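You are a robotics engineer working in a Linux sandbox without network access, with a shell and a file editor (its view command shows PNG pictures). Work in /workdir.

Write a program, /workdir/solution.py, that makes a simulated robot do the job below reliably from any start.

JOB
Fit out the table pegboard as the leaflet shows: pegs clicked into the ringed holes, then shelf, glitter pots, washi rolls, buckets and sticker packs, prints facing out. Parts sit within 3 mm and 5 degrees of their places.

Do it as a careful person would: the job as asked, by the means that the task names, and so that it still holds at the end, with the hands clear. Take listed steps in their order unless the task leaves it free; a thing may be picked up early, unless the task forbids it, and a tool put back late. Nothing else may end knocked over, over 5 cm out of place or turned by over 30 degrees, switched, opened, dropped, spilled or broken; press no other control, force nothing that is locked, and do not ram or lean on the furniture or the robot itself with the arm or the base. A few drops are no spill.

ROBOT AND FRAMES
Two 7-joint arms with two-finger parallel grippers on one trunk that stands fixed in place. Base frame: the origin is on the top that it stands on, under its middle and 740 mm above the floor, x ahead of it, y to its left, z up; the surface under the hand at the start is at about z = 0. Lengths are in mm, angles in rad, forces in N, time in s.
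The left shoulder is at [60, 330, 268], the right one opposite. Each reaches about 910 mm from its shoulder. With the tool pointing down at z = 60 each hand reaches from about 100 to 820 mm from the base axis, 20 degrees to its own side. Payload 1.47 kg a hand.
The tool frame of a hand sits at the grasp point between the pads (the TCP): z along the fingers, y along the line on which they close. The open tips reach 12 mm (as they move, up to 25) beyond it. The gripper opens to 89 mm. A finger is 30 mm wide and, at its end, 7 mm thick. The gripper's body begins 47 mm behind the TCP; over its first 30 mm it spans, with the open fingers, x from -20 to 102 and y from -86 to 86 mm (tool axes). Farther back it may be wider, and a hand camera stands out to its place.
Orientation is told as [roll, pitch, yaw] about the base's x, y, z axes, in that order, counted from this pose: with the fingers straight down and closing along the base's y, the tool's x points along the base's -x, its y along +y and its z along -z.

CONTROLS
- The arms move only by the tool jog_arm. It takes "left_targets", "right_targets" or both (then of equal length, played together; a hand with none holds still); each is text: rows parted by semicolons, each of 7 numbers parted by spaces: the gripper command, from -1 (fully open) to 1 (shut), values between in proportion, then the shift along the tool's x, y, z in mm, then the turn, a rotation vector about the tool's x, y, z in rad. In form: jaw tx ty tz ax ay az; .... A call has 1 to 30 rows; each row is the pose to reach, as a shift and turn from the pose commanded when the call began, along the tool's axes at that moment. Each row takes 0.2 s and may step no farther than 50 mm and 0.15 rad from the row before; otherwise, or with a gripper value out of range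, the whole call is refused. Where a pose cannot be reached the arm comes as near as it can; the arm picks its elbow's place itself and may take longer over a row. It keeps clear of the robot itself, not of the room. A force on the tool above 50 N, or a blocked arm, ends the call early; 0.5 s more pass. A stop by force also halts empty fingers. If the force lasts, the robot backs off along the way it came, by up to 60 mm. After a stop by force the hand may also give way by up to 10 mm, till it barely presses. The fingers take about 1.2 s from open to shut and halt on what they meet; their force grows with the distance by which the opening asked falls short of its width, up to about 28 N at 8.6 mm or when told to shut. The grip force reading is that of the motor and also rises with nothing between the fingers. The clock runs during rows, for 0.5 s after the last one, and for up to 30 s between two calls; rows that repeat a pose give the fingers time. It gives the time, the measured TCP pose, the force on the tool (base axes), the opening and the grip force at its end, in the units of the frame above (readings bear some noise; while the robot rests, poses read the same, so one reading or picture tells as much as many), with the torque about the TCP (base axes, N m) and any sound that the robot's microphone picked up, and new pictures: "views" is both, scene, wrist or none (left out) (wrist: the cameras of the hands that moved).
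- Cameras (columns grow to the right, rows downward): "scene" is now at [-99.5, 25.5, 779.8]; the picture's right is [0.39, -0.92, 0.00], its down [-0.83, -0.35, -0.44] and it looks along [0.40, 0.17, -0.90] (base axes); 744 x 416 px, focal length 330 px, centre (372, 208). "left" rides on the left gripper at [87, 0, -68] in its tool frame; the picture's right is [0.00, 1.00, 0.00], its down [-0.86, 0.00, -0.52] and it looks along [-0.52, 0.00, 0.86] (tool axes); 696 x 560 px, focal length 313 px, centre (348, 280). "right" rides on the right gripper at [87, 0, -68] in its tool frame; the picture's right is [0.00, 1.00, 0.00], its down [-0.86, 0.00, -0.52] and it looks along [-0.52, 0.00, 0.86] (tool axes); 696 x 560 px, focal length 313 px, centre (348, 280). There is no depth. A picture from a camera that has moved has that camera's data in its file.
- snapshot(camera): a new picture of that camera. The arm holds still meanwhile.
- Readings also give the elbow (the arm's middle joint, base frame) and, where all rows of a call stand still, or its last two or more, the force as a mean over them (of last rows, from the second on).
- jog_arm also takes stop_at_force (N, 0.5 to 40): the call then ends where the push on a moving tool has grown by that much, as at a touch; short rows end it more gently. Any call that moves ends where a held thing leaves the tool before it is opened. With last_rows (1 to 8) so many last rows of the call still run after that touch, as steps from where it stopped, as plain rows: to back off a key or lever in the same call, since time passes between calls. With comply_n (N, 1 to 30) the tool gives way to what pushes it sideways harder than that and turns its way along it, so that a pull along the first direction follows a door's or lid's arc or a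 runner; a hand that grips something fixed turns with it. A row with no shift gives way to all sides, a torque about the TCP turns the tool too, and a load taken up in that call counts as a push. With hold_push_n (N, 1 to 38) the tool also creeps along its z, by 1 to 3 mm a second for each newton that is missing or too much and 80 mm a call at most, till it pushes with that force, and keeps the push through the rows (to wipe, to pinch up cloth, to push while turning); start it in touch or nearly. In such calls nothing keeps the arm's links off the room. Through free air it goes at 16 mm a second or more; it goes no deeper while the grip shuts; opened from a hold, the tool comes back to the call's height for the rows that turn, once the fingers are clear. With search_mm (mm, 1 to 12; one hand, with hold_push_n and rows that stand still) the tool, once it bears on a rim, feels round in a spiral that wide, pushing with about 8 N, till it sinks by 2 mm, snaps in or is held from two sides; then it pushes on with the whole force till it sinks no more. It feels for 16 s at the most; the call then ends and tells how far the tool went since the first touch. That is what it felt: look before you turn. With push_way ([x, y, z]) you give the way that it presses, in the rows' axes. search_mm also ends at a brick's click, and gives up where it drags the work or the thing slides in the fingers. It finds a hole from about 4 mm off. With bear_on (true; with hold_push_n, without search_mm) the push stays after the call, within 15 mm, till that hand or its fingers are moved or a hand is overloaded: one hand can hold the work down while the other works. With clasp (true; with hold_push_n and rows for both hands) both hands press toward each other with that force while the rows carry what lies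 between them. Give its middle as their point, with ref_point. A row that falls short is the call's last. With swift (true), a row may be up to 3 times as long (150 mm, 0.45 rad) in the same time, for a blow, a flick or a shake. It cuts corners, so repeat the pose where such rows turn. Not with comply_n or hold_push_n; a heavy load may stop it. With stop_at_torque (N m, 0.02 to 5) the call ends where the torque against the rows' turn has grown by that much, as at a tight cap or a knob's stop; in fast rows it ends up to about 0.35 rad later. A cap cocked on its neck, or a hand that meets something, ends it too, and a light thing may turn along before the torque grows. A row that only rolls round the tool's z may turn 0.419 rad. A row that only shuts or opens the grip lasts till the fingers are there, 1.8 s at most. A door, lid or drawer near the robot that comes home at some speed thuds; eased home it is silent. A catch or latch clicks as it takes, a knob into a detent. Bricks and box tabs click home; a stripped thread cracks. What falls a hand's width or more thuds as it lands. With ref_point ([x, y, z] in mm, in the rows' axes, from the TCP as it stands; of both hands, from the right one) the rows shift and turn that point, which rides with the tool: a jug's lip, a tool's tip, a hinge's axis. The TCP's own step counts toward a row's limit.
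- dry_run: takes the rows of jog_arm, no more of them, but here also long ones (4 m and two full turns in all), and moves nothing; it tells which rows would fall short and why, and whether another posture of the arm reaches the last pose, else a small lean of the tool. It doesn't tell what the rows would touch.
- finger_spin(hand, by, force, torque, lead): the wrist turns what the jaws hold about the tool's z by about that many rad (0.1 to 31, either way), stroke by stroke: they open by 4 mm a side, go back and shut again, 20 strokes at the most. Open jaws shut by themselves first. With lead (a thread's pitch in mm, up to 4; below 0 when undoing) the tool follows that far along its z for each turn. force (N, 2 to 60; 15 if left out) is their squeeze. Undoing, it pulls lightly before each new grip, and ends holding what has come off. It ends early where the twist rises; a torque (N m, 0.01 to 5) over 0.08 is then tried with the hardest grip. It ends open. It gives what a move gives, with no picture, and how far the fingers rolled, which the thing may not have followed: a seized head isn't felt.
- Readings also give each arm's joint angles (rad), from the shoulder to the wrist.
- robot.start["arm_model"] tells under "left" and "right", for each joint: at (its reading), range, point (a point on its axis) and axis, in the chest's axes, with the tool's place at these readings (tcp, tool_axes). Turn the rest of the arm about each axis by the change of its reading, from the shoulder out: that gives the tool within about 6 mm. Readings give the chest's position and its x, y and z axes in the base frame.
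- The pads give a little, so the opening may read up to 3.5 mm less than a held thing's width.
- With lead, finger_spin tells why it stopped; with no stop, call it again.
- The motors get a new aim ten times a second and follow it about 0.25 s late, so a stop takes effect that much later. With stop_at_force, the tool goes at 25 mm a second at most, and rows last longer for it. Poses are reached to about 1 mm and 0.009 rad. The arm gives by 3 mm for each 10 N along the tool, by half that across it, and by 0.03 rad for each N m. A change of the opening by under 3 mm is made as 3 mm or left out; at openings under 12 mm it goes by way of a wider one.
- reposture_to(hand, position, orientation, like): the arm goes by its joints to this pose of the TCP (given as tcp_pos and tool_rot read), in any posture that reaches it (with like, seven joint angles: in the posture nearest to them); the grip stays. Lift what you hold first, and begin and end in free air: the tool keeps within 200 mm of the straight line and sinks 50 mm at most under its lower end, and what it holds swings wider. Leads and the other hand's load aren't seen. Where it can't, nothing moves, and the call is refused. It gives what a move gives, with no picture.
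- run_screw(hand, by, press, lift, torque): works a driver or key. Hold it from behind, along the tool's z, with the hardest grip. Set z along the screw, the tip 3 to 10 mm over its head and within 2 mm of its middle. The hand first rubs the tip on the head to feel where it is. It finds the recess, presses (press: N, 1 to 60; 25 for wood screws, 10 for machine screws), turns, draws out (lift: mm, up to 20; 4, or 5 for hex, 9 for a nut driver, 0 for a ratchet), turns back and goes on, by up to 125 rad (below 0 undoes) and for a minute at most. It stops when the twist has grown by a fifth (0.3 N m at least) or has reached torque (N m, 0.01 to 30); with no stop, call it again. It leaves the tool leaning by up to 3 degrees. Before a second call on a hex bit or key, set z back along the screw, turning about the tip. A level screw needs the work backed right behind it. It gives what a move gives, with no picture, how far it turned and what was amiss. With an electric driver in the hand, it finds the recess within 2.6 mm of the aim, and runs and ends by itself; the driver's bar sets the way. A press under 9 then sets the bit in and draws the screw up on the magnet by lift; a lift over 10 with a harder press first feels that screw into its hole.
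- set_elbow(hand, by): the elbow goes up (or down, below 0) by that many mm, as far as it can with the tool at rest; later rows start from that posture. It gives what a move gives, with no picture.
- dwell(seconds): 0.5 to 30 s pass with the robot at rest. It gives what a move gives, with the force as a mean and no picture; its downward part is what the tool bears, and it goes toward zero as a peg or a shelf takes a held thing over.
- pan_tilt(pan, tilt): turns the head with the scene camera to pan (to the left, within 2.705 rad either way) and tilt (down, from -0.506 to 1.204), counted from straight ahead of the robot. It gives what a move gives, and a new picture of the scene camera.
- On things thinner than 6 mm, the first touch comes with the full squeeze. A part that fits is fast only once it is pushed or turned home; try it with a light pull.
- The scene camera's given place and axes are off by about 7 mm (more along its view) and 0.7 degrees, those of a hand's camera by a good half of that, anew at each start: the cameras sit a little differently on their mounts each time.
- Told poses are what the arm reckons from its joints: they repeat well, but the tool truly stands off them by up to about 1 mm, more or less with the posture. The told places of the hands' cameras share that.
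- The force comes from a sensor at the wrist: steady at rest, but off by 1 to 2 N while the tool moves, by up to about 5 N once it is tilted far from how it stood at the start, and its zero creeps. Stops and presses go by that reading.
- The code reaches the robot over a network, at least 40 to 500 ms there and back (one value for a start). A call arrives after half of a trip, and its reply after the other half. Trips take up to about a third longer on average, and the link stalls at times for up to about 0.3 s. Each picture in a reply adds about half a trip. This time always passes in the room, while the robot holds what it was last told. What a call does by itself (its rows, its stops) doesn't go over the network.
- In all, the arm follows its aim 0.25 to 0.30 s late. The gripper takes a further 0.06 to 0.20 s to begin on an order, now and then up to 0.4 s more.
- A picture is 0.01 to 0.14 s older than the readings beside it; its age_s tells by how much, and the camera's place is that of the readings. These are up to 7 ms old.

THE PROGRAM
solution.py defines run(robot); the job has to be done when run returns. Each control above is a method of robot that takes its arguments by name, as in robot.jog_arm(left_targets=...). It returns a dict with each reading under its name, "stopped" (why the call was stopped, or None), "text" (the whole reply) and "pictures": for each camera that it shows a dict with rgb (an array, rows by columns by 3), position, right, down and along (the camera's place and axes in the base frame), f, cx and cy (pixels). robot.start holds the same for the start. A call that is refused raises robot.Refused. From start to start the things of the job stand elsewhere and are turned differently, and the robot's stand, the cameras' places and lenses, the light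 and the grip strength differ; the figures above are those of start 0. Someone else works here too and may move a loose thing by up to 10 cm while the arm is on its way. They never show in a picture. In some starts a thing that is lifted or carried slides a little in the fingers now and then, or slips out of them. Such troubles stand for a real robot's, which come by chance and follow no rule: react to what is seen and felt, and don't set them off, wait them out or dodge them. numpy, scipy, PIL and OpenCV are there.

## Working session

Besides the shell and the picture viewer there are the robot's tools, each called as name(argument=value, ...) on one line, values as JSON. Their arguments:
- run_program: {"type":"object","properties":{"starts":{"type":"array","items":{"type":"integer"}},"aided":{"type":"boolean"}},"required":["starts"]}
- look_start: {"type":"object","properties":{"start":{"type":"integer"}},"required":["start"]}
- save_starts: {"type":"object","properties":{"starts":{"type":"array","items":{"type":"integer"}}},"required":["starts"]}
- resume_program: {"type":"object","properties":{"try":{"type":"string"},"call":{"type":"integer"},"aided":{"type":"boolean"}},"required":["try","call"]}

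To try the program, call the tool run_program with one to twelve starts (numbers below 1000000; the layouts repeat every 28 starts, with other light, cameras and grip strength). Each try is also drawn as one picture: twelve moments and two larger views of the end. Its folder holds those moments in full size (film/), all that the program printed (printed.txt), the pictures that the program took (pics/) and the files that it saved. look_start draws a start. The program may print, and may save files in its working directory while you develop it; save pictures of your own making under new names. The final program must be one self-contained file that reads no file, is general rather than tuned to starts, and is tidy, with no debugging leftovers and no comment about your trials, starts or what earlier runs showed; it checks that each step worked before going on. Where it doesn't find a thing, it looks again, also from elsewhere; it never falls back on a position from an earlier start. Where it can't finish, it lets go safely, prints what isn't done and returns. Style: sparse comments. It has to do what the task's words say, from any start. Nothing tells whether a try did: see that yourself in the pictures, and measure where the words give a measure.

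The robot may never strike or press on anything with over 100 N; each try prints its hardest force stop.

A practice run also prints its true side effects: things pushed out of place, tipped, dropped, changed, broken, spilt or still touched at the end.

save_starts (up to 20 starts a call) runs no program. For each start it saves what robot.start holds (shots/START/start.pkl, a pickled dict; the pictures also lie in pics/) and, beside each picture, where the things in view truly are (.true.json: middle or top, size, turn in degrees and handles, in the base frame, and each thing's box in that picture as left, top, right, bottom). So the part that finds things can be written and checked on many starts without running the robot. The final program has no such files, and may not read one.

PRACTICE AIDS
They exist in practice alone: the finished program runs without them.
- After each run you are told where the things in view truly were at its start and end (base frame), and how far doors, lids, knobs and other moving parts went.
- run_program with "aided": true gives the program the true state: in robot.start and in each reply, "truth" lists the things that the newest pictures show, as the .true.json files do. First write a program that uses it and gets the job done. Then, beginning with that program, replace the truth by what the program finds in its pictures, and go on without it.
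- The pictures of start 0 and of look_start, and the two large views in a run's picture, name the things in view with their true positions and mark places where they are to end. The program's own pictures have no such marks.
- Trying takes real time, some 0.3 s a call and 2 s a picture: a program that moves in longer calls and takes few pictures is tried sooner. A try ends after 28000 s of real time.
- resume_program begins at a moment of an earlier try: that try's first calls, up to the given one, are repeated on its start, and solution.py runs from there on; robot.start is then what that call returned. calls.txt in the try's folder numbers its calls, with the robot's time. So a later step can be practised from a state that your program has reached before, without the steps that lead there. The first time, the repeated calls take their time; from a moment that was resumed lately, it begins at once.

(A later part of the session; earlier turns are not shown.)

```bash
cd /workdir && sed -n 1,230p parts/90_job.py
```

```text
# ---------------------------------------------------------------- the job

Hold = namedtuple("Hold", "hand part grasp")
STEADY = np.array([1.5, 0.8, 1.5, 0.01, 0.02, 0.01])
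SLIDING = np.array([4, 0.5, 4, 0.012, 0.12, 0.012])
HANGING = np.array([4, 1.5, 1.5, 0.05, 0.05, 0.07])
TIPPED = np.array([7, 7, 3, 0.3, 0.3, 1.5])
TOUCH, SQUEEZE, CLICK, PRESS = 6.0, 12.0, 18.0, 26.0
PECKS = np.vstack([0 * Z, 1.6 * ring_of(6), 3.0 * ring_of(12)])
THREADS = [0 * Y, 2.5 * Y, -2.5 * Y, 2.5 * Z, -2.5 * Z]


class Job:
    def __init__(self, robot):
        self.rig = Rig(robot)
        self.eyes = Eyes(self.rig)
        self.stock = Stock(self.rig, self.eyes)
        self.planner = Planner(self.rig, self.stock)
        self.hold = None

    # ---- holding

    def keep(self, hand, part, grasp):
        self.hold = Hold(hand, part, grasp)
        self.rig.load[hand] = placed(inv(grasp.pose), part.kind.load)
        part.socket, part.hung, part.fallen = None, False, False
        self.stock.note(part, None)

    def held_pose(self):
        return self.rig.tool(self.hold.hand) @ inv(self.hold.grasp.pose)

    def grips(self, hand, grasp):
        return max(grasp.width - 4.5, 0.8) < self.rig.opening(hand) < grasp.width + 3.5

    def assure(self):
        if not self.grips(self.hold.hand, self.hold.grasp):
            raise Trouble("it slipped out of the fingers")

    def let_go(self):
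        self.assure()
        hand, part, grasp = self.hold
        self.stock.note(part, self.held_pose())
        self.rig.jog(hand, opening=grasp.gape, rest=3)
        self.hold, self.rig.load[hand] = None, NO_LOAD

    def leave(self):
        """Lets go of a part that rests on the table, and draws back."""
        hand, part, _ = self.hold
        self.let_go()
        part.fallen = True
        self.rig.jog(hand, [back(self.rig.tool(hand), APPROACH)], step=15)

    def lose(self, part, position):
        part.last_seen, part.socket, part.doubted = position, None, []
        part.fallen, part.hung, part.done = True, False, False
        self.stock.note(part, None)

    def recover(self):
        """After a trouble: a part that has left the fingers is on its place, if it was near, or else on the table."""
        self.rig.call("dwell", seconds=1.0)
        if self.hold and not self.grips(self.hold.hand, self.hold.grasp):
            (hand, part, _), pose = self.hold, self.held_pose()
            self.hold, self.rig.load[hand] = None, NO_LOAD
            self.lose(part, pose[:3, 3])
            if gap(pose, self.stock.goal(part))[0] < 45:
                part.hung, part.fallen = True, False
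                self.stock.note(part, self.stock.goal(part))

    # ---- going up to things

    def fail(self, hand, T, why):
        self.planner.failed.append((hand, T))
        raise Trouble(why)

    def approach(self, move, opening=None, alone=True):
        if alone:
            self.rig.make_way(move.hand)
        if opening is not None:
            self.rig.jog(move.hand, opening=opening)
        try:
            self.rig.travel(move.hand, move.first, move.path[0])
        except Trouble as trouble:
            self.fail(move.hand, move.path[0], str(trouble))

    def clear_for(self, hand, part, grasp, path, margin=-0.5):
        """Makes sure that the hand can go along a path, if need be by parking the other."""
        rig, balls = self.rig, hand_balls(grasp.gape)
        if rig.hand_room(line(path), balls, [part.name]).min() < margin:
            raise Trouble("the way to it is not clear")
        if not rig.can_follow(hand, path, balls):
            rig.park(OTHER[hand])
        if not rig.can_follow(hand, path, balls, -6):
            self.fail(hand, path[0], "the arm can't follow")

    def feel(self, hand, path, force=TOUCH):
        """Goes along a path and tells whether something stopped it; the last bit is a move of its own, which makes it exact."""
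        *way, before, end = [self.rig.tool(hand), *path]
        nearly = blend(end, before, min(4 / (gap(before, end)[0] + 0.1), 0.5))
        legs = [*way, before, nearly][1:], [end]
        return any(self.rig.jog(hand, leg, step=12, rest=1, stop_at_force=force) for leg in legs) or gap(self.rig.tool(hand), end)[0] > 3

    def seize(self, hand, grasp, before, at):
        rig = self.rig
        if not self.feel(hand, [blend(at, before, 0.66), at]) or gap(rig.tool(hand), at)[0] < 3:
            rig.jog(hand, opening=grasp.width - SQUEEZE, rest=3)
            if self.grips(hand, grasp):
                return
        rig.jog(hand, opening=grasp.gape, rest=2)
        rig.jog(hand, [before], step=15)
        self.fail(hand, at, "the fingers missed it")

    # ---- looking at the work

    def watch(self, hand, part, pose, twice=True):
        """Views of a part at the fingers by this hand and the other; and what takes true poses to those this arm tells."""
        solids = self.rig.room(("floors", "surroundings", part.name))
        points = apply(pose, part.kind.edges[::len(part.kind.edges) // 12, :3])
        views = [self.eyes.view(hand), twice and self.eyes.look_across(hand, points, solids)]
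        views = list(filter(None, views))
        errors = [self.eyes.anchor(view, self.stock.hiders(part) + part.kind.at(pose)) for view in views]
        return views, errors[0]

    def measure(self, views, error):
        """Finds how the part lies in the fingers."""
        self.assure()
        hand, part, grasp = self.hold
        tool, swing = inv(error) @ self.rig.tool(hand), 1 if part.misses or part.kind in (PEG, SHELF, PACK) else 0.25
        spreads = STEADY, SLIDING * (1, 1, 1, 1, swing, 1), SLIDING * (3, 1, 3, 1, 2 * swing, 1)
        hiders = self.stock.hiders() + self.rig.solids["board"]
        pose = retrace(part.kind, part.colour, tool @ inv(grasp.pose), views, spreads, tool, hiders)
        if part.kind is SHELF:
            slid = [relocate(SHELF, part.colour, pose @ shift(x * X), views, SLIDING * (2, 1, 2, 1, 1, 1), tool, hiders)[1] for x in both(30, 60)]
            scores = outline_score(SHELF, np.array([pose, *slid]), views, hiders)
            if scores.max() > max(scores[0] + 0.1, 0.4):
                pose = slid[scores.argmax() - 1]
        self.keep(hand, part, grasp._replace(pose=inv(pose) @ tool))

    def slid(self, view, error):
        hand, part, grasp = self.hold
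        tool = inv(error) @ self.rig.tool(hand)
        pose = fit(part.kind, tool @ inv(grasp.pose), [view], SLIDING / 8, tool, (1.5, 1, 0.8))
        likely, other = relocate(part.kind, part.colour, pose, [view], SLIDING, tool)
        distance, angle = gap(part.kind.aligned(other, pose), pose)
        return distance > 2.5 or angle > 3 * DEG or likely > likeness(part.kind, part.colour, pose[None], [view])[0] + 0.08

    def examine(self):
        """Looks at the held part, a peg only where in doubt; returns what takes true poses to those that the arm tells."""
        hand, part, _ = self.hold
        if part.kind is PEG and not part.misses:
            (view,), error = self.watch(hand, part, self.held_pose(), False)
            if not self.slid(view, error):
                return error
        views, error = self.watch(hand, part, self.held_pose())
        self.measure(views, error)
        if part.kind is POT:
            shelf, hiders = self.stock.shelf, self.stock.hiders(self.stock.shelf) + POT.at(self.held_pose())
            seen = fit(SHELF, shelf.pose, views, (1, 1, 0.3, 0.004, 0.004, 0.004), shelf.pose, (2, 1.2, 0.8), hiders)
            self.stock.note(shelf, seen)
        return error

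    def check(self, part, views):
        """Finds a part on the board and judges whether it is in its place; False where it is not to be seen."""
        stock, goal = self.stock, self.stock.goal(part)
        likely, pose = relocate(part.kind, part.colour, part.pose, views, HANGING, self.eyes.board, stock.hiders(part))
        part.done = False
        if likely < part.kind.sure - 0.15:
            return False
        if part.kind is POT and relocate(POT, part.colour, goal @ ON_SIDE, views, TIPPED, solids=stock.hiders(part), count=2500)[0] > likely + 0.04:
            return False
        stock.note(part, part.kind.aligned(pose, goal))
        miss, angle = (part.pose - goal)[:3, 3] @ self.eyes.board[:3, :3], gap(part.pose, goal)[1]
        limits, turned = ((4, 4, 3), 6) if part.kind is POT else ((2.1, 3, 3), 3.4) if part.mends < 2 else ((2.8, 3, 3), 4.6)
        part.done, part.trouble = (abs(miss) < limits).all() and angle < turned * DEG, "it is off its place"
        return True

    # ---- the steps

    def pick(self, part, plan):
        rig, stock, hand, grasp = self.rig, self.stock, plan.hand, plan.grasp
        self.approach(plan.move, grasp.gape)
        views = list(filter(None, [self.eyes.view(hand), part.socket is None and self.eyes.look_beside(hand)]))
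        if not stock.confirm(part, views):
            stock.doubt(part)
            stock.seek(part)
            raise Trouble("it was not where it had been")
        stock.review(views, part.fallen)
        before, at, lifted = path = self.planner.pick_paths(part, grasp)[plan.move.index]
        self.clear_for(hand, part, grasp, path, BRUSH - 1 if part.fallen else -0.5)
        stock.doubt(part)
        self.seize(hand, grasp, before, at)
        snag = 4 if part.fallen else BUMP
        self.keep(hand, part, grasp)
        if rig.jog(hand, [blend(at, lifted, 0.3)], step=4, stop_at_force=snag):
            self.assure()
            rig.jog(hand, [at], step=4)
            self.leave()
            self.fail(hand, at, "it is caught")
        if rig.jog(hand, [lifted], step=15):
            raise Trouble(rig.now["stopped"])

    def slide(self, part, move):
        rig, hand, (before, start, end, _) = self.rig, move.hand, move.path
        self.approach(move, 0)
        self.planner.failed.append((hand, start))
        self.lose(part, (part.pose + end - start)[:3, 3])
        part.slides += 1
        self.feel(hand, [blend(start, before, 0.4), shift(3 * Z) @ start], 4)
        tool = rig.tool(hand)
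        if gap(tool, start)[0] < 9:
            rig.jog(hand, [tool] * 5 + [shift((end - start)[:3, 3]) @ tool], step=4, hold_push_n=4, push_way=(-tool[2, :3]).tolist())
            rig.jog(hand, [shift(5 * Z) @ rig.tool(hand)], step=4)
        self.feel(hand, [back(rig.tool(hand), 40)])

    def place(self, move):
        hand, part, _ = self.hold
        self.approach(move)
        path = self.examine() @ self.planner.place_paths(part, self.hold.grasp)[move.index]
        distance, angle = gap(path[0], self.rig.tool(hand))
        if distance < 12 and angle < 8 * DEG:
            self.put_on(path)

    def put_on(self, path):
        rig, (hand, part, grasp) = self.rig, self.hold
        self.clear_for(hand, part, grasp, path)
        clicks = rig.clicks
        {PEG: self.seat, POT: self.peck}.get(part.kind, self.thread)(hand, *path[:-1])
        self.let_go()
        self.stock.note(part, self.stock.goal(part))
```

```bash
cd /workdir && sed -n 231,441p parts/90_job.py
```

```text
        part.hung = True
        rig.jog(hand, [back(rig.tool(hand), WITHDRAW)], step=12)
        if part.kind is PEG:
            part.done, part.trouble = rig.clicks > clicks, "it has not clicked in"
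        else:
            self.check(part, self.watch(hand, part, part.pose)[0])

    def back_out(self, hand, path, why):
        self.assure()
        self.hold.part.misses += 1
        self.rig.jog(hand, path, step=8)
        raise Trouble(why)

    def push(self, hand, force):
        """Pushes straight at the board and lets up. The arm yields aslant; a side force from that would jam a peg."""
        rig, inward, tool = self.rig, self.eyes.board[:3, 0], self.rig.tool(hand)
        way = unit(give(hand, rig.joints(hand), force * inward) + 3 * inward)
        rig.jog(hand, rest=15, hold_push_n=force * way @ inward, push_way=(way @ tool[:3, :3]).tolist())
        reached = rig.tool(hand)
        rig.jog(hand, [shift(give(hand, rig.joints(hand), rig.force(hand))) @ reached], step=3, rest=2)
        return reached

    def seat(self, hand, before, goal):
        rig, inward, clicks = self.rig, self.eyes.board[:3, 0], self.rig.clicks
        self.feel(hand, [before, shift(-inward * 21) @ goal])
        self.assure()
        rig.jog(hand, rest=3, hold_push_n=CLICK, search_mm=4, push_way=(inward @ goal[:3, :3]).tolist())
        if rig.clicks == clicks and (goal - rig.tool(hand))[:3, 3] @ inward < 10:
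            self.push(hand, CLICK + 2)
        if rig.clicks == clicks:
            part = self.hold.part
            part.misses += 1
            error = self.examine()
            short = (inv(error) @ self.held_pose() - self.stock.goal(part))[:3, 3] @ self.eyes.board[:3, :3]
            if short[0] < -11 or norm(short[1:]) > 4:
                self.back_out(hand, [shift(-inward * 30) @ rig.tool(hand)], "the hole was not found")

    def peck(self, hand, *path):
        """Tries spots round the goal till the pot sinks into its recess."""
        rig, (*entry, goal), heights = self.rig, path, []

        def lower(offset):
            aim, raised = shift(offset) @ goal, shift(10 * Z) @ rig.tool(hand)
            rig.jog(hand, [raised, shift((raised - aim)[2, 3] * Z) @ aim], step=4, rest=1)
            rig.jog(hand, [shift(-10 * Z) @ aim], step=2, rest=1, stop_at_force=2.5)
            self.assure()
            return (rig.tool(hand) - goal)[2, 3]

        for offset in PECKS if not self.feel(hand, entry) else ():
            heights.append(lower(offset))
            if heights[0] < 2.5 or heights[-1] < max(heights) - 7:
                return
            if heights[-1] > min(heights) + 7 and lower(PECKS[np.argmin(heights)]) < max(heights) - 7:
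                return
        self.back_out(hand, [shift(20 * Z) @ rig.tool(hand)], "the recess was not found")

    def thread(self, hand, *path):
        """Takes the part in over its peg and lowers it."""
        *entry, goal = path
        for offset in THREADS:
            way = [shift(self.eyes.board[:3, :3] @ offset) @ T for T in entry]
            if not self.feel(hand, way):
                self.feel(hand, [goal], 4)
                return
            self.assure()
            self.rig.jog(hand, way[:1], step=8)
        self.back_out(hand, entry[:1], "it does not go over the peg")

    def press(self, part, plan):
        """Pushes a peg home with the shut fingers."""
        rig, hand, inward, clicks = self.rig, plan.hand, self.eyes.board[:3, 0], self.rig.clicks
        self.approach(plan.move, 0)
        before, home = self.watch(hand, part, part.pose, False)[1] @ plan.move.path
        part.mends += 1
        touched = self.feel(hand, [before, shift(inward * 4) @ home])
        if touched:
            depth = (self.push(hand, PRESS + 3 * min(part.mends, 3)) - home)[:3, 3] @ inward
            part.done = rig.clicks > clicks or part.mends > 1 and depth > -2
        rig.jog(hand, [before], step=12)
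        if not touched:
            self.lose(part, part.pose[:3, 3])

    def mend(self, part, plan):
        """Looks closely at a part on the board, and sets it right where it is off."""
        hand, grasp = plan.hand, plan.grasp
        self.approach(plan.move, grasp.gape)
        views, error = self.watch(hand, part, part.pose)
        if not self.check(part, views):
            return self.lose(part, part.pose[:3, 3])
        if not part.done:
            part.mends += 1
            before, at, raised, *_ = path = error @ self.planner.mend_paths(part, grasp)[plan.move.index]
            self.clear_for(hand, part, grasp, path)
            self.seize(hand, grasp, before, at)
            self.keep(hand, part, grasp)
            self.feel(hand, [raised])
            self.put_on(self.examine() @ self.planner.place_paths(part, self.hold.grasp)[plan.move.index][-3:])

    def hand_over(self, meeting):
        rig, (giver, part, _) = self.rig, self.hold
        taker = OTHER[giver]
        self.approach(meeting.give)
        self.approach(meeting.take, meeting.grasp.gape, alone=False)
        self.measure([self.eyes.view(hand) for hand in HANDS], np.eye(4))
        at = self.held_pose() @ meeting.grasp.pose
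        self.seize(taker, meeting.grasp, back(at, APPROACH), at)
        rig.jog(giver, opening=self.hold.grasp.gape, rest=3)
        rig.load[giver] = NO_LOAD
        self.keep(taker, part, meeting.grasp)
        rig.jog(giver, [back(rig.tool(giver), WITHDRAW)], step=15)

    def set_down(self, move):
        hand, part, grasp = self.hold
        self.approach(move)
        at = self.examine() @ move.path[1] @ inv(grasp.pose) @ self.hold.grasp.pose
        self.feel(hand, [shift(30 * Z) @ at, shift(-(LEEWAY + 4) * Z) @ at], 4)
        self.leave()

    def carry_on(self):
        planner, (hand, part, grasp) = self.planner, self.hold
        move = planner.placing(hand, part, grasp)
        if move:
            return self.place(move)
        move = planner.relay(hand, part, grasp, planner.placers(part)) or planner.staging(hand, part, grasp)
        if not move:
            raise Trouble("no way to take it on")
        return (self.hand_over if isinstance(move, Meeting) else self.set_down)(move)

    def advance(self, part):
        """Takes the part one step nearer to its place."""
        if self.hold:
            return self.carry_on()
        if part.pose is None:
            return self.stock.seek(part)
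        plan = self.planner.mending(part) if part.hung else self.planner.fetching(part)
        if not plan and not part.hung:
            self.stock.seek(part)
            plan = self.planner.fetching(part)
            move = not plan and part.slides < 5 and self.planner.sliding(part)
            if move:
                return self.slide(part, move)
        if not plan:
            raise Impasse("the hands can't get at it")
        return (self.pick if not part.hung else self.press if part.kind is PEG else self.mend)(part, plan)

    def put_away(self):
        """Frees the hand: the part goes on a free spot, or else straight down."""
        for careful in (True, True, False):
            if self.hold is None:
                return
            try:
                move = careful and self.planner.staging(*self.hold)
                if move:
                    self.set_down(move)
                elif not careful:
                    hand, height = self.hold.hand, self.held_pose()[2, 3]
                    self.feel(hand, [shift(-height * Z) @ self.rig.tool(hand)])
                    self.hold.part.fallen = True
                    self.let_go()
                    self.rig.jog(hand, [shift(height * Z) @ self.rig.tool(hand)])
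            except Trouble:
                self.recover()

    def work_on(self, part, patient):
        enough = min(part.troubles + 5, 15)
        for _ in range(16):
            if part.done or part.troubles >= enough or patient and self.stock.hemmed_in(part):
                break
            try:
                self.advance(part)
            except Trouble as trouble:
                part.troubles, part.trouble = part.troubles + 1, str(trouble)
                self.recover()
                if isinstance(trouble, Impasse):
                    break
        self.put_away()

    def fit_out(self):
        for kind, patient in itertools.product((PEG, SHELF, POT, ROLL, BUCKET, PACK), (True, False, False)):
            for part in self.stock.of(kind):
                if all(need.hung for need in part.needs):
                    self.work_on(part, patient)

    def inspect(self):
        """Looks over both halves of the board; what seems amiss is no longer taken as done."""
        stock, eyes = self.stock, self.eyes
        for column in (1, 5):
            target = apply(eyes.board, hole(column, 1.4) - 30 * X)
            views = list(filter(None, (eyes.look_from(target, (24, 12, 38), 330, (a, a - 15, a + 15)) for a in (150, 210))))
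            for view in views:
                eyes.anchor(view, stock.hiders())
            for part in stock.parts:
                if views and part.done and part.kind is not PEG and abs(part.pose[1, 3] - target[1]) < 2 * PITCH:
                    part.mends = max(part.mends, 2)
                    self.check(part, views)


def run(robot):
    job = Job(robot)
    try:
        job.stock.survey()
        job.fit_out()
        job.inspect()
        job.fit_out()
        for hand in HANDS:
            job.rig.make_way(hand)
    except Trouble as trouble:
        print(f"Stopped: {trouble}.")
    for part in job.stock.parts:
        if not part.done:
            print(f"Not done: {part.name} ({part.trouble}).")
```

```bash
cd /workdir && cat parts/45_kinds.py; cat tmp/nk.py
```

```text
Grasp = namedtuple("Grasp", "pose width gape cost")
MAKESHIFT = 5.0
DOWN = frame((0, 0, 0), -Z, X)
UPRIGHT, ON_SIDE, OVER = np.eye(4), turn(Y * np.pi / 2), turn(X * np.pi)


def spins(count):
    return np.array([turn(Z * 2 * np.pi * k / count) for k in range(count)])


ROUND = np.vstack([spins(24), OVER @ spins(24)])


def grasps(points, tilts, bite, width, gape, cost=0.0, turns=(0, 180), axes=np.eye(4)):
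    """The tool comes down the z of axes, tilted about the line on which it closes; its tips pass each point by bite."""
    return [Grasp(shift(p) @ axes @ turn(Z * a * DEG) @ turn(Y * t * DEG) @ DOWN @ shift((bite - fingertip(width)) * Z), width, gape, cost)
            for p, t, a in itertools.product(points, tilts, turns)]


def pinches(points, depths, width, gape, cost=0.0, turns=(0, 180), axes=np.eye(4), tilts=(0, 22, 42, 60)):
    """Makeshift grasps, tilted with the camera up: the lowest corners of the fingers pass each point by a depth, the greater the better."""
    return [Grasp(shift(p) @ axes @ turn(Z * a * DEG) @ shift(-depth * Z) @ turn(-Y * t * DEG) @ DOWN @ shift((15 * np.sign(t), 0, -fingertip(width))),
                  width, gape, MAKESHIFT + cost + abs(t) / 40 + norm(p) / 50 + 1.5 * n)
            for p, t, a, (n, depth) in itertools.product(points, tilts, turns, enumerate(depths))]


def tiptoe(T):
    """The pose, turned like T, that has the lowest edge of the shut fingers at the origin."""
    corners = apply(T, [(x, y, fingertip(0)) for x in (15, -15) for y in (7, -7)])
    return shift(-corners[corners[:, 2] < corners[:, 2].min() + 0.5].mean(0)) @ T


def both(*values):
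    return [s * v for v in values for s in ((1, -1) if v else (1,))]


def resting(height, pose=np.eye(4), yaws=1, period=360):
    return [turn(Z * k * period / yaws * DEG) @ shift(height * Z) @ pose for k in range(yaws)]


class Kind(Shape):
    """A shape that can be handled: its grasps, its like poses, the ways it can rest and its way onto the board."""

    def __init__(self, edges, patches, solids, tubes=(), rests=(), spacing=6.0, sure=0.6, stands=None, lean=np.eye(4), **handling):
        super().__init__(edges, patches, solids, tubes, rests, spacing, sure)
        self.stands, self.lean = stands or rests, lean
        self.load = self.balls()
        self.grasps, self.pinches, self.twins = handling["grasps"], handling["pinches"], handling["twins"]
        self.falls, self.entry, self.lift = handling["falls"], handling["entry"], handling["lift"]

    def squared(self, pose):
        """A round thing that lies is given the spin at which its grasps come straight down."""
        return frame(pose[:3, 3], pose[:3, 2], -Z) if self.twins is ROUND and abs(pose[2, 2]) < 0.8 else pose

    def aligned(self, pose, to):
        """Of the poses in which the thing looks the same, the one that is turned least from to."""
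        pose = max(pose @ self.twins, key=lambda T: np.trace(T[:3, :3].T @ to[:3, :3]))
        return frame(pose[:3, 3], pose[:3, 2], to[:3, 0]) if self.twins is ROUND else pose


def points_on(xs, ys, zs, normal):
    return columns(np.array(list(itertools.product(xs, ys, zs)), float), normal)


def rectangle(length, width, height, count):
    corners = [(a * length / 2, b * width / 2, height) for a, b in ((1, 1), (-1, 1), (-1, -1), (1, -1))]
    return np.vstack([edge(corners[i - 1], corners[i], Z, Z, count) for i in range(4)])


def handle(count):
    angles = np.linspace(0.1, np.pi - 0.1, count)
    centres = np.stack([27.5 * np.cos(angles), 0 * angles, 4.7 + 41 * np.sin(angles)], 1)
    return columns(centres, unit(np.stack([-27.5 * np.sin(angles), 0 * angles, 41 * np.cos(angles)], 1)), 1.1, 0)


def tray(edges, wood, insert):
    border = [(x, y) for x in both(1) for y in both(0, 0.4, 0.8)] + [(x, y) for y in both(1) for x in both(0, 0.4, 0.8)]
    inner, outer = (columns([(*np.where(np.abs(p) == 1, TRAY_INSIDE + d, TRAY_INSIDE) * p, z) for p in border], Z) for d, z in ((-9, 6), (14, 0)))
    rims = [box(shift((x, 0, 6)), (5, 260, 13.5)) for x in both(137.5)] + [box(shift((0, y, 6)), (280, 5, 13.5)) for y in both(127.5)]
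    return Shape([rectangle(*TRAY_INSIDE * 2, 12.5, 16), rectangle(279, 259, 12.5, 8), *edges], {"dim": inner, "light": outer, "wood": wood},
                 rims + [insert], rests=resting(0, yaws=48), spacing=16, sure=0.6)


TRAY_FLOOR, BLOCK_TOP, TRAY_INSIDE = 6.0, 24.0, np.array([135.5, 125.5])
BLOCK, RACK = shift((60, 45, 0)), shift((95, 0, TRAY_FLOOR)) @ turn(Z * np.pi / 2)
SOCKETS = [BLOCK @ shift((x, y, 48.5)) for x in (-45, 0, 45) for y in (-45, 0, 45)]
ASKEW = [np.eye(4)] + [shift(-24.5 * Z) @ turn(way * tilt * DEG) @ shift(38 * Z) for way in ring_of(12) for tilt in (8, 16, 24)]
PEG_TRAY = tray([moved(BLOCK, rectangle(120, 120, BLOCK_TOP, 14))], moved(BLOCK, points_on(both(22, 55), both(22, 55), [BLOCK_TOP], Z)),
                box(BLOCK @ shift(15 * Z), (120, 120, 19)))
RACK_TRAY = tray([moved(RACK @ shift(y * Y), rectangle(200, 8.5, 16, 10)[np.r_[10:20, 30:40]]) for y in both(7.75)],
                 moved(RACK, points_on(np.linspace(-94, 94, 11), both(7.75), [16], Z)), box(RACK @ shift(8 * Z), (200, 25, 17)))

PEG = Kind(
    [rim(s * 42.3 * Z, 5.5, 14, s * Z) for s in (1, -1)],
    {"own": np.vstack([wall(h, 6, 6) for h in (-36, -18, 0, 18, 36)])},
    [drum(np.eye(4), 12, 85)], [tube(0 * Z, np.linspace(-38, 38, 12), 6)],
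    grasps=[g for tilts, cost in (([25], 0), ([12, 35], 0.3), ([-15, -25], 1.0)) for g in grasps([22.5 * Z], tilts, 17, 12, 28, cost, [0])]
    + grasps([12 * Z], [-66], -1.5, 12, 28, 3, [0]) + grasps([12 * Z], [-78], 1.5, 12, 28, 3, [0]),
    pinches=pinches([z * Z for z in both(0, 18, 35)], (4, 0.5), 12, 20, 0, [0], ON_SIDE)
    + pinches([0 * Z], (4,), 85, 89, 3, both(90), ON_SIDE, (0, 22, -22, 42)) + grasps([30 * Z], [0], 10, 12, 28, MAKESHIFT, [0]),
    twins=ROUND, rests=[], spacing=5, sure=0.63, falls=[ON_SIDE] * 9 + [UPRIGHT],
    stands=resting(6, ON_SIDE, 4, 180), entry=[(-52, 0, 0)], lift=95)
PRESSES = [g for tilt in (0, *both(12, 22)) for g in grasps([42.5 * Z], [tilt], 0, 0, 0, abs(tilt) / 15, [0])]

POT = Kind(
    [rim(s * 22 * Z, 15, 22, s * Z) for s in (1, -1)],
    {"own": np.vstack([columns(s * 22 * Z + 9 * ring_of(5), s * Z) for s in (1, -1)] + [wall(h, 15, 8) for h in (-11, 11)]),
     "other": np.vstack([columns(36 * ring_of(8), s * Z) for s in (1, -1)])},
    [drum(np.eye(4), 30, 44)], [tube(0 * Z, np.linspace(-18, 18, 7), 15)],
    grasps=grasps([9 * Z], both(35), 10, 30, 43, 0, [0]) + grasps([9 * Z], both(22, 50), 10, 30, 43, 0.3, [0])
    + grasps([8 * Z], both(62), 6, 30, 43, 2, [0]),
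    pinches=pinches([z * Z for z in both(0, 14)], (8, 1), 30, 40, 0, [0], ON_SIDE) + pinches([14 * Z], (6, 0), 30, 40, 0, [0], tilts=(0,))
    + pinches([y * Y for y in both(0, 12)], (6, -5), 44, 55, 0.5, [90], ON_SIDE, (0,)),
    twins=ROUND, rests=resting(22), stands=resting(22) + resting(15, ON_SIDE, 4, 180), falls=[ON_SIDE, ON_SIDE, UPRIGHT],
    lean=shift(0.7 * Y), entry=[(-25, 0, 40), (0, 0, 12)], lift=60)

ROLL = Kind(
    [rim(s * 7.5 * Z, r, n, s * Z, r > 20) for s in (1, -1) for r, n in ((22, 24), (16.8, 16), (14.5, 16))],
    {"own": np.vstack([columns(s * 7.5 * Z + 19.3 * ring_of(10), s * Z) for s in (1, -1)] + [wall(0, 22, 10)]),
     "core": np.vstack([columns(s * 7.5 * Z + 15.7 * ring_of(12), s * Z) for s in (1, -1)]),
     "other": np.vstack([columns(34 * ring_of(8), s * Z) for s in (1, -1)])},
    [drum(np.eye(4), 44, 15)], [tube(0 * Z, (-3, 3), 22)],
    grasps=[g for tilts, bite, cost in (([0], 4.5, 0), (both(12), 3, 0.1), (both(24), 0.5, 0.8), ([-55], 8, 3))
            for g in grasps([0 * Z], tilts, bite, 44, 56, cost, [0])] + grasps([7 * X, -7 * X], [0], 4.5, 44, 56, 0.8, [0]),
    pinches=pinches([0 * Z], (5, -2), 44, 53, 0, [0]) + pinches([0 * Z], (7,), 44, 54, 0, [0], ON_SIDE, both(0, 22, 42))
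    + pinches([0 * Z], (-6,), 15, 27, 0.5, [90], ON_SIDE, (0,)),
    twins=ROUND, rests=resting(7.5), spacing=3.5, falls=[ON_SIDE, UPRIGHT],
    entry=[(-54, 0, 8.5), (0, 0, 6)], lift=55)

BUCKET = Kind(
    [rim(10 * Z, 25.9, 28, wall=False), rim(-48 * Z, 21.4, 16, -Z)],
    {"own": np.vstack([wall(h, r, 10) for h, r in ((-34, 22.5), (-21, 23.5), (5, 25.5))] + [columns(10 * Z + 25.4 * ring_of(10), Z)]),
     "dark": columns(10 * Z + 18 * ring_of(8), Z)},
    [drum(shift(-19 * Z), 51, 58), box(shift(29 * Z), (59, 5, 38))], [tube(0 * Z, np.linspace(-42, 2, 8), np.linspace(21.9, 25.3, 8)), handle(19)],
    grasps=[g for a in (0, *both(15, 30, 45, 67), 90) for t in both(*((45, 56, 68) if abs(a) < 50 else (68,)))
            for g in grasps([-(6 + 15 / np.sin(abs(t) * DEG)) * Z], [t], 11, 49.5, 70, abs(a) / 40 + abs(abs(t) - 56) / 40, [90 + a])],
    pinches=[g for a in range(0, 180, 20) for z, width in ((-8, 50), (-30, 46.5))
             for g in pinches([z * Z], (10,), width, 64, 0, (0, 180), turn(Z * a * DEG) @ ON_SIDE, (0, 25, 45, 60))]
    + [g for a in both(0, 18, 36) for s in (1, -1)
       for g in pinches([-19 * Z], (-11 - a * a / 260,), 58, 70, 1, axes=turn(Z * a * DEG) @ turn(X * s * np.pi / 2), tilts=(0,))]
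    + pinches([0 * Z], (8,), 51, 64, tilts=(0, 22)),
    twins=spins(2), rests=resting(48), spacing=4, sure=0.55,
    stands=resting(48, yaws=6, period=180) + [T for a in (90, 40, 140) for T in resting(23.7, turn(Y * 86 * DEG) @ turn(Z * a * DEG), 6)],
    falls=[turn(Y * a * DEG) @ turn(Z * b * DEG) for a in (0, 45, 85, 85) for b in range(0, 180, 30)],
    entry=[(-50, 0, 14), (0, 0, 12)], lift=60)
HANDLE = Shape([np.zeros((0, 12))], {}, tubes=[handle(41)])

PACK = Kind(
    [cuboid((62, 4, 95), spacing=6)] + [moved(shift((0, s * 2, 33)) @ turn(-X * s * np.pi / 2), rim(0 * Z, 8.5, 12, wall=False)) for s in (1, -1)],
    {"own": np.vstack([points_on(both(16, 27), [2 * s], (42, 34, 26), s * Y) for s in (1, -1)]
                      + [points_on(both(28.5), [2 * s], (10, -10), s * Y) for s in (1, -1)]),
     "vivid": points_on((0, *both(18.6)), [-2], (2.6, -16), -Y), "own back": points_on((0, *both(18.6)), [2], (2.6, -16, -34.6), Y)},
    [box(np.eye(4), (62, 4, 95))],
    grasps=[g for tilts, bite, cost in (([0], 7, 0), (both(12), 5, 0.3), (both(22), 3, 0.8))
            for g in grasps([(x, 0, 39.5) for x in both(27)], tilts, bite, 4, 16, cost)],
    pinches=[g for s in (1, -1) for g in pinches([z * Z for z in both(0, 20, 38)], (7, 1.3), 62, 72, 0, both(90), turn(X * s * np.pi / 2))]
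    + [g for p, axes in (((20, 0, 0), ON_SIDE), ((-20, 0, 0), inv(ON_SIDE)), ((0, 0, -36), OVER))
       for g in grasps([p], both(0, 25), 6, 4, 16, MAKESHIFT, axes=axes)],
    twins=spins(1), rests=[], sure=0.55, stands=[T for s in (1, -1) for T in resting(2, turn(X * s * np.pi / 2), 4)],
    falls=[turn(X * a * DEG) for a in both(90, 90, 90, 40)],
    lean=shift((0, -0.7, 41.5)) @ turn(X * 12.5 * DEG) @ shift(-41.5 * Z), entry=[(-58, 0, 2.5), (0, 0, 2.5)], lift=45)

SHELF = Kind(
    [cuboid((190, 54, 15), (0, 0, 4))] + [rim((x, 0, 11.5), 16, 20, wall=False) for x in (-60, 0, 60)]
    + [edge((x, -27, -11.5), (x, 27, -11.5), -Z, -Z, 6) for x in both(81, 88)],
    {"own": np.vstack([points_on(both(30, 86), (-19, 0, 19), [11.5], Z), points_on((-60, 0, 60), both(22), [11.5], Z),
                       points_on(both(0, 30, 60), (-19, 0, 19), [-3.5], -Z)] + [points_on(both(20, 55, 85), [27 * s], [4], s * Y) for s in (1, -1)]),
     "other": np.vstack([points_on(xs, ys, [4], s * Z) for xs, ys in ((both(0, 70), both(44)), (both(112), both(12))) for s in (1, -1)])},
    [box(shift(4 * Z), (190, 54, 15))] + [box(shift((x, 0, -7.5)), (10, 54, 8)) for x in both(83)],
    grasps=grasps([(x, 0, 4) for x in both(42)], [0, *both(18, 34)], 4.5, 54, 70)
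    + grasps([(x, 0, 4) for x in both(42)], [0, *both(12)], 3, 54, 70, 2, axes=OVER)
    + [g._replace(cost=abs(t) / 50 + abs(x) / 60) for x in (0, *both(30)) for t in (0, *both(18, 36, 52))
       for g in grasps([(x, 16, 4)], [t], 11, 15, 34, axes=turn(-X * np.pi / 2))]
    + grasps([(x, 16, 4) for x in both(30)], both(0, 12), 3, 15, 30, 3, axes=turn(-X * np.pi / 2)),
    pinches=[g for axes in (UPRIGHT, OVER) for g in pinches([(x, 0, 4) for x in both(0, 30, 60, 85)], (5, -2), 54, 65, 0, [0], axes, (0, 22, 42))],
    twins=spins(2), rests=resting(11.5, yaws=18, period=180), spacing=10, sure=0.67,
    stands=resting(11.5, yaws=6, period=180) + resting(11.5, OVER, 4, 180) + resting(27, turn(X * np.pi / 2), 4, 180),
    falls=[UPRIGHT, UPRIGHT, OVER, turn(X * np.pi / 2)],
    lean=shift(1.0 * Y), entry=[(-60, 0, 18), (0, 0, 12)], lift=60)


from sv import *
gi=lambda p,g:next((f'{n}{i}' for n,l in (('g',p.kind.grasps),('p',p.kind.pinches)) for i,x in enumerate(l) if x is g),'?')
AY,AX=turn(X*np.pi/2),ON_SIDE
def nooks(S):
    R,B=S.rack_tray.pose,S.peg_tray.pose
    for x in (114,121.5,129):
        for y in (-50,0,75): yield f'rack ch {x} {y}',R@shift((x,y,12))@AY
    yield 'rack front',R@shift((76,0,12))@AY
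    yield 'block ch x',B@shift((128,45,12))@AY
    for y in (111.5,119): yield f'block ch y{y}',B@shift((60,y,12))@AX
    yield 'rim in',R@shift((-60,119,12))@AX
    yield 'rim out side',R@shift((-30,136.5,6))@AX
    yield 'rim out far',R@shift((146.5,60,6))@AY
    yield 'rim out far B',B@shift((146.5,-60,6))@AY
for n in map(int,sys.argv[1:]):
    rig,eyes,S=world(n); P=Planner(rig,S); pegs=S.of(PEG)
    for p in pegs[:8]: p.socket=None; p.hung=True; S.note(p,S.goal(p))
    p=pegs[8]; p.socket=None; p.fallen=True
    for name,T in nooks(S):
        S.note(p,T); o=f'{n} {name:18}'
        for packs in (1,0):
            if not packs: keep={k.name:rig.solids[k.name] for k in S.of(PACK)}; rig.solids.update({k:[] for k in keep})
            t0=time.time(); pl=P.fetching(p); mv=None if pl else P.sliding(p)
            o+=f" | {f'{pl.hand[0]}{pl.cost:.1f} {gi(p,pl.grasp)} w{pl.grasp.width}' if pl else f'slide {(mv.path[2]-mv.path[1])[:2,3].round()}' if mv else 'NONE':22} {time.time()-t0:.0f}s"
            if not packs: rig.solids.update(keep)
            if pl or 'rack' not in name: break
        print(o,flush=True)
```

```bash
cd /workdir && cat parts/70_stock.py
```

```text
# ---------------------------------------------------------------- what lies where

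class Thing:
    """Something on the table. A part has a place: its pose on the board, or on the shelf for a pot."""

    def __init__(self, name, kind, colour=None, place=None, needs=()):
        self.name, self.kind, self.colour, self.place, self.needs = name, kind, colour, place, needs
        self.pose = self.last_seen = self.socket = None
        self.fallen = self.hung = self.done = False
        self.misses = self.mends = self.searches = self.slides = self.troubles = 0
        self.doubted = []
        self.trouble = "what it rests on is not in place"


def leaflet():
    """The parts, step by step."""
    def on(column, row, out, up, pose):
        return shift(hole(column, row) + (-out, 0, up)) @ pose

    across = turn(-Z * np.pi / 2)
    pegs = {ring: Thing(f"peg {n + 1}", PEG, "wood", on(*ring, PEG_OUT - 42.5, 0, OUT_OF_BOARD)) for n, ring in enumerate(RINGED)}
    shelf = Thing("shelf", SHELF, "wood", on(1, 2, 32, 9.5, across), [pegs[0, 2], pegs[2, 2]])
    pots = [Thing(f"{colour} pot", POT, colour, shift((x, 0, 24.5)), [shelf]) for colour, x in (("gold", -60), ("pink", 0), ("blue", 60))]
    rolls = [Thing(f"{colour} roll", ROLL, colour, on(n, 0, 32.5, -8.8, OUT_OF_BOARD), [pegs[n, 0]])
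             for n, colour in enumerate(("black", "pink", "teal"))]
    buckets = [Thing(f"{colour} bucket", BUCKET, colour, on(n, 1, 44.3, -39, across), [pegs[n, 1]]) for colour, n in (("teal", 4), ("red", 6))]
    packs = [Thing(f"{name} pack", PACK, colour, on(n, 3, 29.7, -35.5, across), [pegs[n, 3]])
             for name, colour, n in (("star", "black", 4), ("dot", "white", 6))]
    return [*pegs.values(), shelf, *pots, *rolls, *buckets, *packs]


PEG_OUT, BLOCK_SURE, IN_SIGHT = 66.6, 0.5, 0.45
RESTING = np.array([4, 4, 0.3, 0.006, 0.006, 0.1])
LEANING = np.array([4, 4, 2.5, 0.04, 0.04, 0.1])
FALLEN = np.array([4, 4, 3, 0.08, 0.08, 0.1])


class Stock:
    """Finds the things on the table and keeps the model of the room up to date."""

    def __init__(self, rig, eyes):
        self.rig, self.eyes = rig, eyes
        self.trays = self.peg_tray, self.rack_tray = Thing("peg tray", PEG_TRAY, "wood"), Thing("rack tray", RACK_TRAY, "wood")
        self.parts, self.first_views = leaflet(), []
        self.shelf = self.of(SHELF)[0]
        for peg, socket in zip(self.of(PEG), SOCKETS):
            peg.socket = socket

    def of(self, kind):
        return [part for part in self.parts if part.kind is kind]

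    def in_block(self):
        return [part for part in self.parts if part.socket is not None]

    def hemmed_in(self, part):
        """Whether a part has fallen among the pegs that stand in the block."""
        return part.fallen and part.pose is not None and any(peg.pose is not None and gap(peg.pose, part.pose)[0] < 70 for peg in self.in_block())

    def goal(self, part):
        return (self.shelf.pose if part.kind is POT else self.eyes.board) @ part.place

    def note(self, thing, pose):
        """Records where a thing is; None for one that is in the hand or lost."""
        thing.pose = pose
        thing.last_seen = thing.last_seen if pose is None else pose[:3, 3]
        self.rig.solids[thing.name] = [] if pose is None else thing.kind.at(pose)
        self.rig.solids["floors"] = [TABLE] + [box(t.pose, (*TRAY_INSIDE * 2, TRAY_FLOOR * 2)) for t in self.trays if t.pose is not None]
        if thing is self.peg_tray:
            for peg in self.in_block():
                self.note(peg, None if pose is None else pose @ peg.socket)

    def doubt(self, part):
        """What was taken for a fallen part may be something else, and a socket may be empty."""
        if part.fallen or part.socket is not None and part.troubles > 2:
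            part.doubted.append(part.pose[:3, 3])
            part.socket = None
            self.note(part, None)

    def floor(self, points):
        height = np.zeros(len(points))
        for tray in self.trays:
            if tray.pose is not None:
                height[(abs(apply(inv(tray.pose), points)[:, :2]) < TRAY_INSIDE).all(1)] = TRAY_FLOOR
        if self.peg_tray.pose is not None:
            height[(abs(apply(inv(self.peg_tray.pose @ BLOCK), points)[:, :2]) < 60).all(1)] = BLOCK_TOP
        return height

    def hiders(self, *things):
        """What may stand between a camera and the things; only one that has fallen gets behind a tray's parts or the board."""
        low = () if any(thing.fallen for thing in things) else ("board", "feet", *(tray.name for tray in self.trays))
        return self.rig.room(("floors", "surroundings", "unknown", *low, *(thing.name for thing in things)))

    def spots(self, spacing, around=None, radius=None):
        """A grid over the top in front of the board, off the robot and the fixed things."""
        points = np.array(list(itertools.product(np.arange(-630, 0, spacing), np.arange(-640, 570, spacing), [-LOWEST_ROW])))
        points = apply(self.eyes.board, points)
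        keep = points[:, 0] > -60
        if around is not None:
            keep &= norm(points[:, :2] - around[:2], axis=1) < radius
        fixed = TRUNK[:1] + list(COLUMN.values()) + self.rig.solids["surroundings"]
        return points[keep & (clearance(columns(points + 20 * Z, 0)[:, None], fixed) > 0)]

    def seeds(self, thing, around=None, radius=None):
        """The poses in which a thing may stand."""
        kind, special = thing.kind, []
        if kind is PACK and self.rack_tray.pose is not None:
            leans = [turn(Z * yaw) @ turn(-X * 7 * DEG) @ shift(47.5 * Z) for yaw in (0, np.pi)]
            special = [self.rack_tray.pose @ RACK @ shift((x, y, 0)) @ T for x in range(-80, 81, 4) for y in (-3, 0, 3) for T in leans]
        if kind is PEG and self.peg_tray.pose is not None:
            special = [self.peg_tray.pose @ socket @ T for socket in SOCKETS for T in ASKEW if not any(socket is peg.socket for peg in self.in_block())]
        rests, points = np.reshape(kind.rests, (-1, 4, 4)), self.spots(kind.spacing, around, radius)
        if thing not in self.trays and len(points):
            points[:, 2] = self.floor(points)
            points = points[clearance(columns(points + 14 * Z, 0)[:, None], self.hiders(thing)) > 0]
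        poses = np.tile(rests, (len(points), 1, 1))
        poses[:, :3, 3] += np.repeat(points, len(rests), 0)
        return np.vstack([poses, np.reshape(special, (-1, 4, 4))])

    @staticmethod
    def spread(thing):
        return FALLEN if thing.fallen else LEANING if thing.kind in (SHELF, PACK) else RESTING

    def matches(self, thing, seeds, views, count):
        """(likeness, how much of it is in sight, pose) for the best fits of a thing near the seeds."""
        kind, hiders, spread = thing.kind, self.hiders(thing), self.spread(thing)
        for likely, pose in locate(kind, thing.colour, seeds, views, spread, hiders, count) if len(seeds) and views else []:
            if kind is BUCKET:
                likely, pose = relocate(kind, thing.colour, swivelled(kind, pose, views, hiders, 90), views, spread / 2, solids=hiders)
            if self.has_room(thing, pose):
                yield likely, sum(view.outline_match(kind, pose[None], hiders)[1, 0] for view in views), pose

    def find(self, thing, views, around=None, radius=None, surer=0.0):
        """Looks for a standing thing in the views; notes it and says so where it is found."""
        for likely, seen, pose in self.matches(thing, self.seeds(thing, around, radius), views, 3):
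            if likely > thing.kind.sure + surer and seen > IN_SIGHT:
                self.note(thing, pose)
                return True
        return False

    def has_room(self, thing, pose):
        solids = self.rig.room(("floors", "surroundings", "unknown", thing.name, *(tray.name for tray in self.trays)))
        return thing in self.trays or thing.kind is PACK and thing.fallen or (clearance(placed(pose, thing.kind.load * (1, 1, 1, 0.4))[:, None], solids) < 0).mean() < 0.25

    def missing(self):
        things = [*self.trays, self.shelf, *self.of(ROLL), *self.of(BUCKET), *self.of(POT), *self.of(PACK)]
        return [thing for thing in things if thing.pose is None]

    def sweep(self, things, views, looks):
        """Looks over more and more of the table till the things are found."""
        unseen = self.spots(50)
        for look in range(looks + 1):
            things = [thing for thing in things if not self.find(thing, views)]
            if not things or look == looks:
                break
            shown = sum(view.sees(unseen) / np.maximum(norm(unseen - view.pose[:3, 3], axis=1) / 400, 1) ** 4 for view in views)
            need = np.exp(-2 * shown - (norm(apply(inv(self.eyes.board), unseen)[:, :2] + (300, 0), axis=1) / 520) ** 4)
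            target = unseen[(np.exp(-(norm(unseen[:, None] - unseen, axis=2) / 110) ** 2) @ need).argmax()]
            view = self.eyes.look_from(target, (70, 55, 88))
            views += filter(None, [view])
            unseen = unseen if view else unseen[norm(unseen - target, axis=1) > 120]

    def survey(self):
        rig, eyes = self.rig, self.eyes
        eyes.find_board()
        rig.solids["unknown"] = [box(shift((400, 0, 0)), (900, 3000, 230))]
        views = []
        for hand in ("right", "left"):
            rig.make_way(hand)
            self.first_views += eyes.study_board(hand)
            for out in (190, 400):
                target = apply(eyes.board, (-out, 260 * SIDE[hand], 15 - LOWEST_ROW))
                views += filter(None, [eyes.look_from(target, (88, 75, 62), hands=[hand])])
        for view in views + self.first_views:
            view.pose = view.told @ eyes.mount[view.camera]
        self.sweep(self.missing(), views, 5)
        self.first_views += [view.sketch() for view in views]
        del rig.solids["unknown"]

    def seek(self, thing):
        """Looks for a lost thing, or for the tray of a peg that is not in its socket."""
        thing = thing if thing.socket is None else self.peg_tray
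        self.note(thing, None)
        if thing.searches < 3 and thing in self.trays:
            views = [self.eyes.look_from(thing.last_seen, elevations) for elevations in ((88, 75, 62), (55, 45, 65)) if thing.last_seen is not None]
            self.sweep([thing], list(filter(None, views)), 5)
        elif thing.searches < 3:
            thing.fallen = True
            self.note(thing, Hunt(self, thing).run())
        if thing.pose is None:
            thing.searches += 1
            raise Impasse("it is not to be found")
        if thing.kind is PEG and self.peg_tray.pose is not None:
            thing.socket = next((s for s in SOCKETS if norm((self.peg_tray.pose @ s - thing.pose)[:3, 3]) < 6), None)
            thing.fallen = thing.socket is None

    def review(self, views, closely=False):
        """Looks afresh for the loose things that the views should show well, but do not; closely, it fits the others anew."""
        for thing in (*self.trays, *self.parts):
            if thing.pose is None or thing.hung or thing.socket is not None:
                continue
            kind, hiders, points, before = thing.kind, self.hiders(thing), apply(thing.pose, thing.kind.edges[::2, :3]), thing.pose
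            shares = [(view.sees(points) & ~view.covered(points, hiders)).mean() * (norm((view.pose - before)[:3, 3]) < 380) for view in views]
            good = [view for view, share in zip(views, shares) if share > (0.4 if closely else 0.8)]
            was = likeness(kind, thing.colour, before[None], good, True, hiders)[0] if good else 1
            if good and (closely or was < 0.4):
                likely, pose = relocate(kind, thing.colour, before, good, self.spread(thing), solids=hiders, count=400)
                if likely > max(was + 0.04, kind.sure + 0.05):
                    self.note(thing, pose)
                elif likely < 0.4 and max(shares) > 0.8 and not self.find(thing, views, before[:3, 3], 170, 0.1 * (kind is not POT)) and thing not in self.trays:
                    self.note(thing, None)
                    fallen, thing.fallen = thing.fallen, True
                    lead = max(Hunt(self, thing, views).leads(), default=NO_LEAD)
                    thing.fallen, pose = (True, lead.pose) if lead.merit > kind.sure + 0.12 else (fallen, before)
                    self.note(thing, pose)

    def confirm_block(self, views):
        sockets = [inv(BLOCK) @ peg.socket for peg in self.in_block()]
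        whole = Shape([rectangle(120, 120, BLOCK_TOP, 14)] + [moved(T, PEG.edges[:14]) for T in sockets],
                      {"wood": np.vstack([moved(T, PEG.patches["own"][6:]) for T in sockets])},
                      tubes=[np.c_[apply(T, PEG.tubes[3:, :3]), PEG.tubes[3:, 3:]] for T in sockets])
        likely, pose = relocate(whole, None, self.peg_tray.pose @ BLOCK, views, (2.5, 2.5, 0.4, 0.004, 0.004, 0.02),
                                solids=self.hiders(*self.in_block()))
        if likely > BLOCK_SURE:
            self.note(self.peg_tray, pose @ inv(BLOCK))
        return likely > BLOCK_SURE

    def levelled(self, part, likely, pose, views):
        """The pose of a fallen part, set flat on the floor where the views allow it."""
        kind, hiders, pose = part.kind, self.hiders(part), part.kind.squared(pose)
        rest = max((T for stand in kind.stands for T in stand @ kind.twins), key=lambda T: T[2, :3] @ pose[2, :3])
        flat = turn(np.cross(pose[:3, :3] @ rest[2, :3], Z)) @ pose
        flat[:3, 3] = *pose[:2, 3], self.floor(pose[None, :3, 3])[0] + rest[2, 3]
        if rest[2, :3] @ pose[2, :3] < np.cos(6 * DEG) or abs(flat - pose)[2, 3] > 3:
            return pose
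        flat = fit(kind, flat, views, RESTING * (0.5, 0.5, 0.3, 0.2, 0.2, 0.4), reaches=(2, 1.2, 0.8, 0.8), solids=hiders)
        return flat if likeness(kind, part.colour, flat[None], views, True, hiders)[0] > likely - 0.04 else pose

    def confirm(self, part, views):
        """Fits a loose part afresh in close views; False where it is not there."""
        if part.socket is not None:
            return self.confirm_block(views)
        likely, pose = relocate(part.kind, part.colour, part.pose, views, self.spread(part) * 0.6, solids=self.hiders(part))
        there = likely > min(part.kind.sure - 0.1, 0.5)
        if there:
            self.note(part, self.levelled(part, likely, pose, views) if part.fallen else pose)
        return there
```

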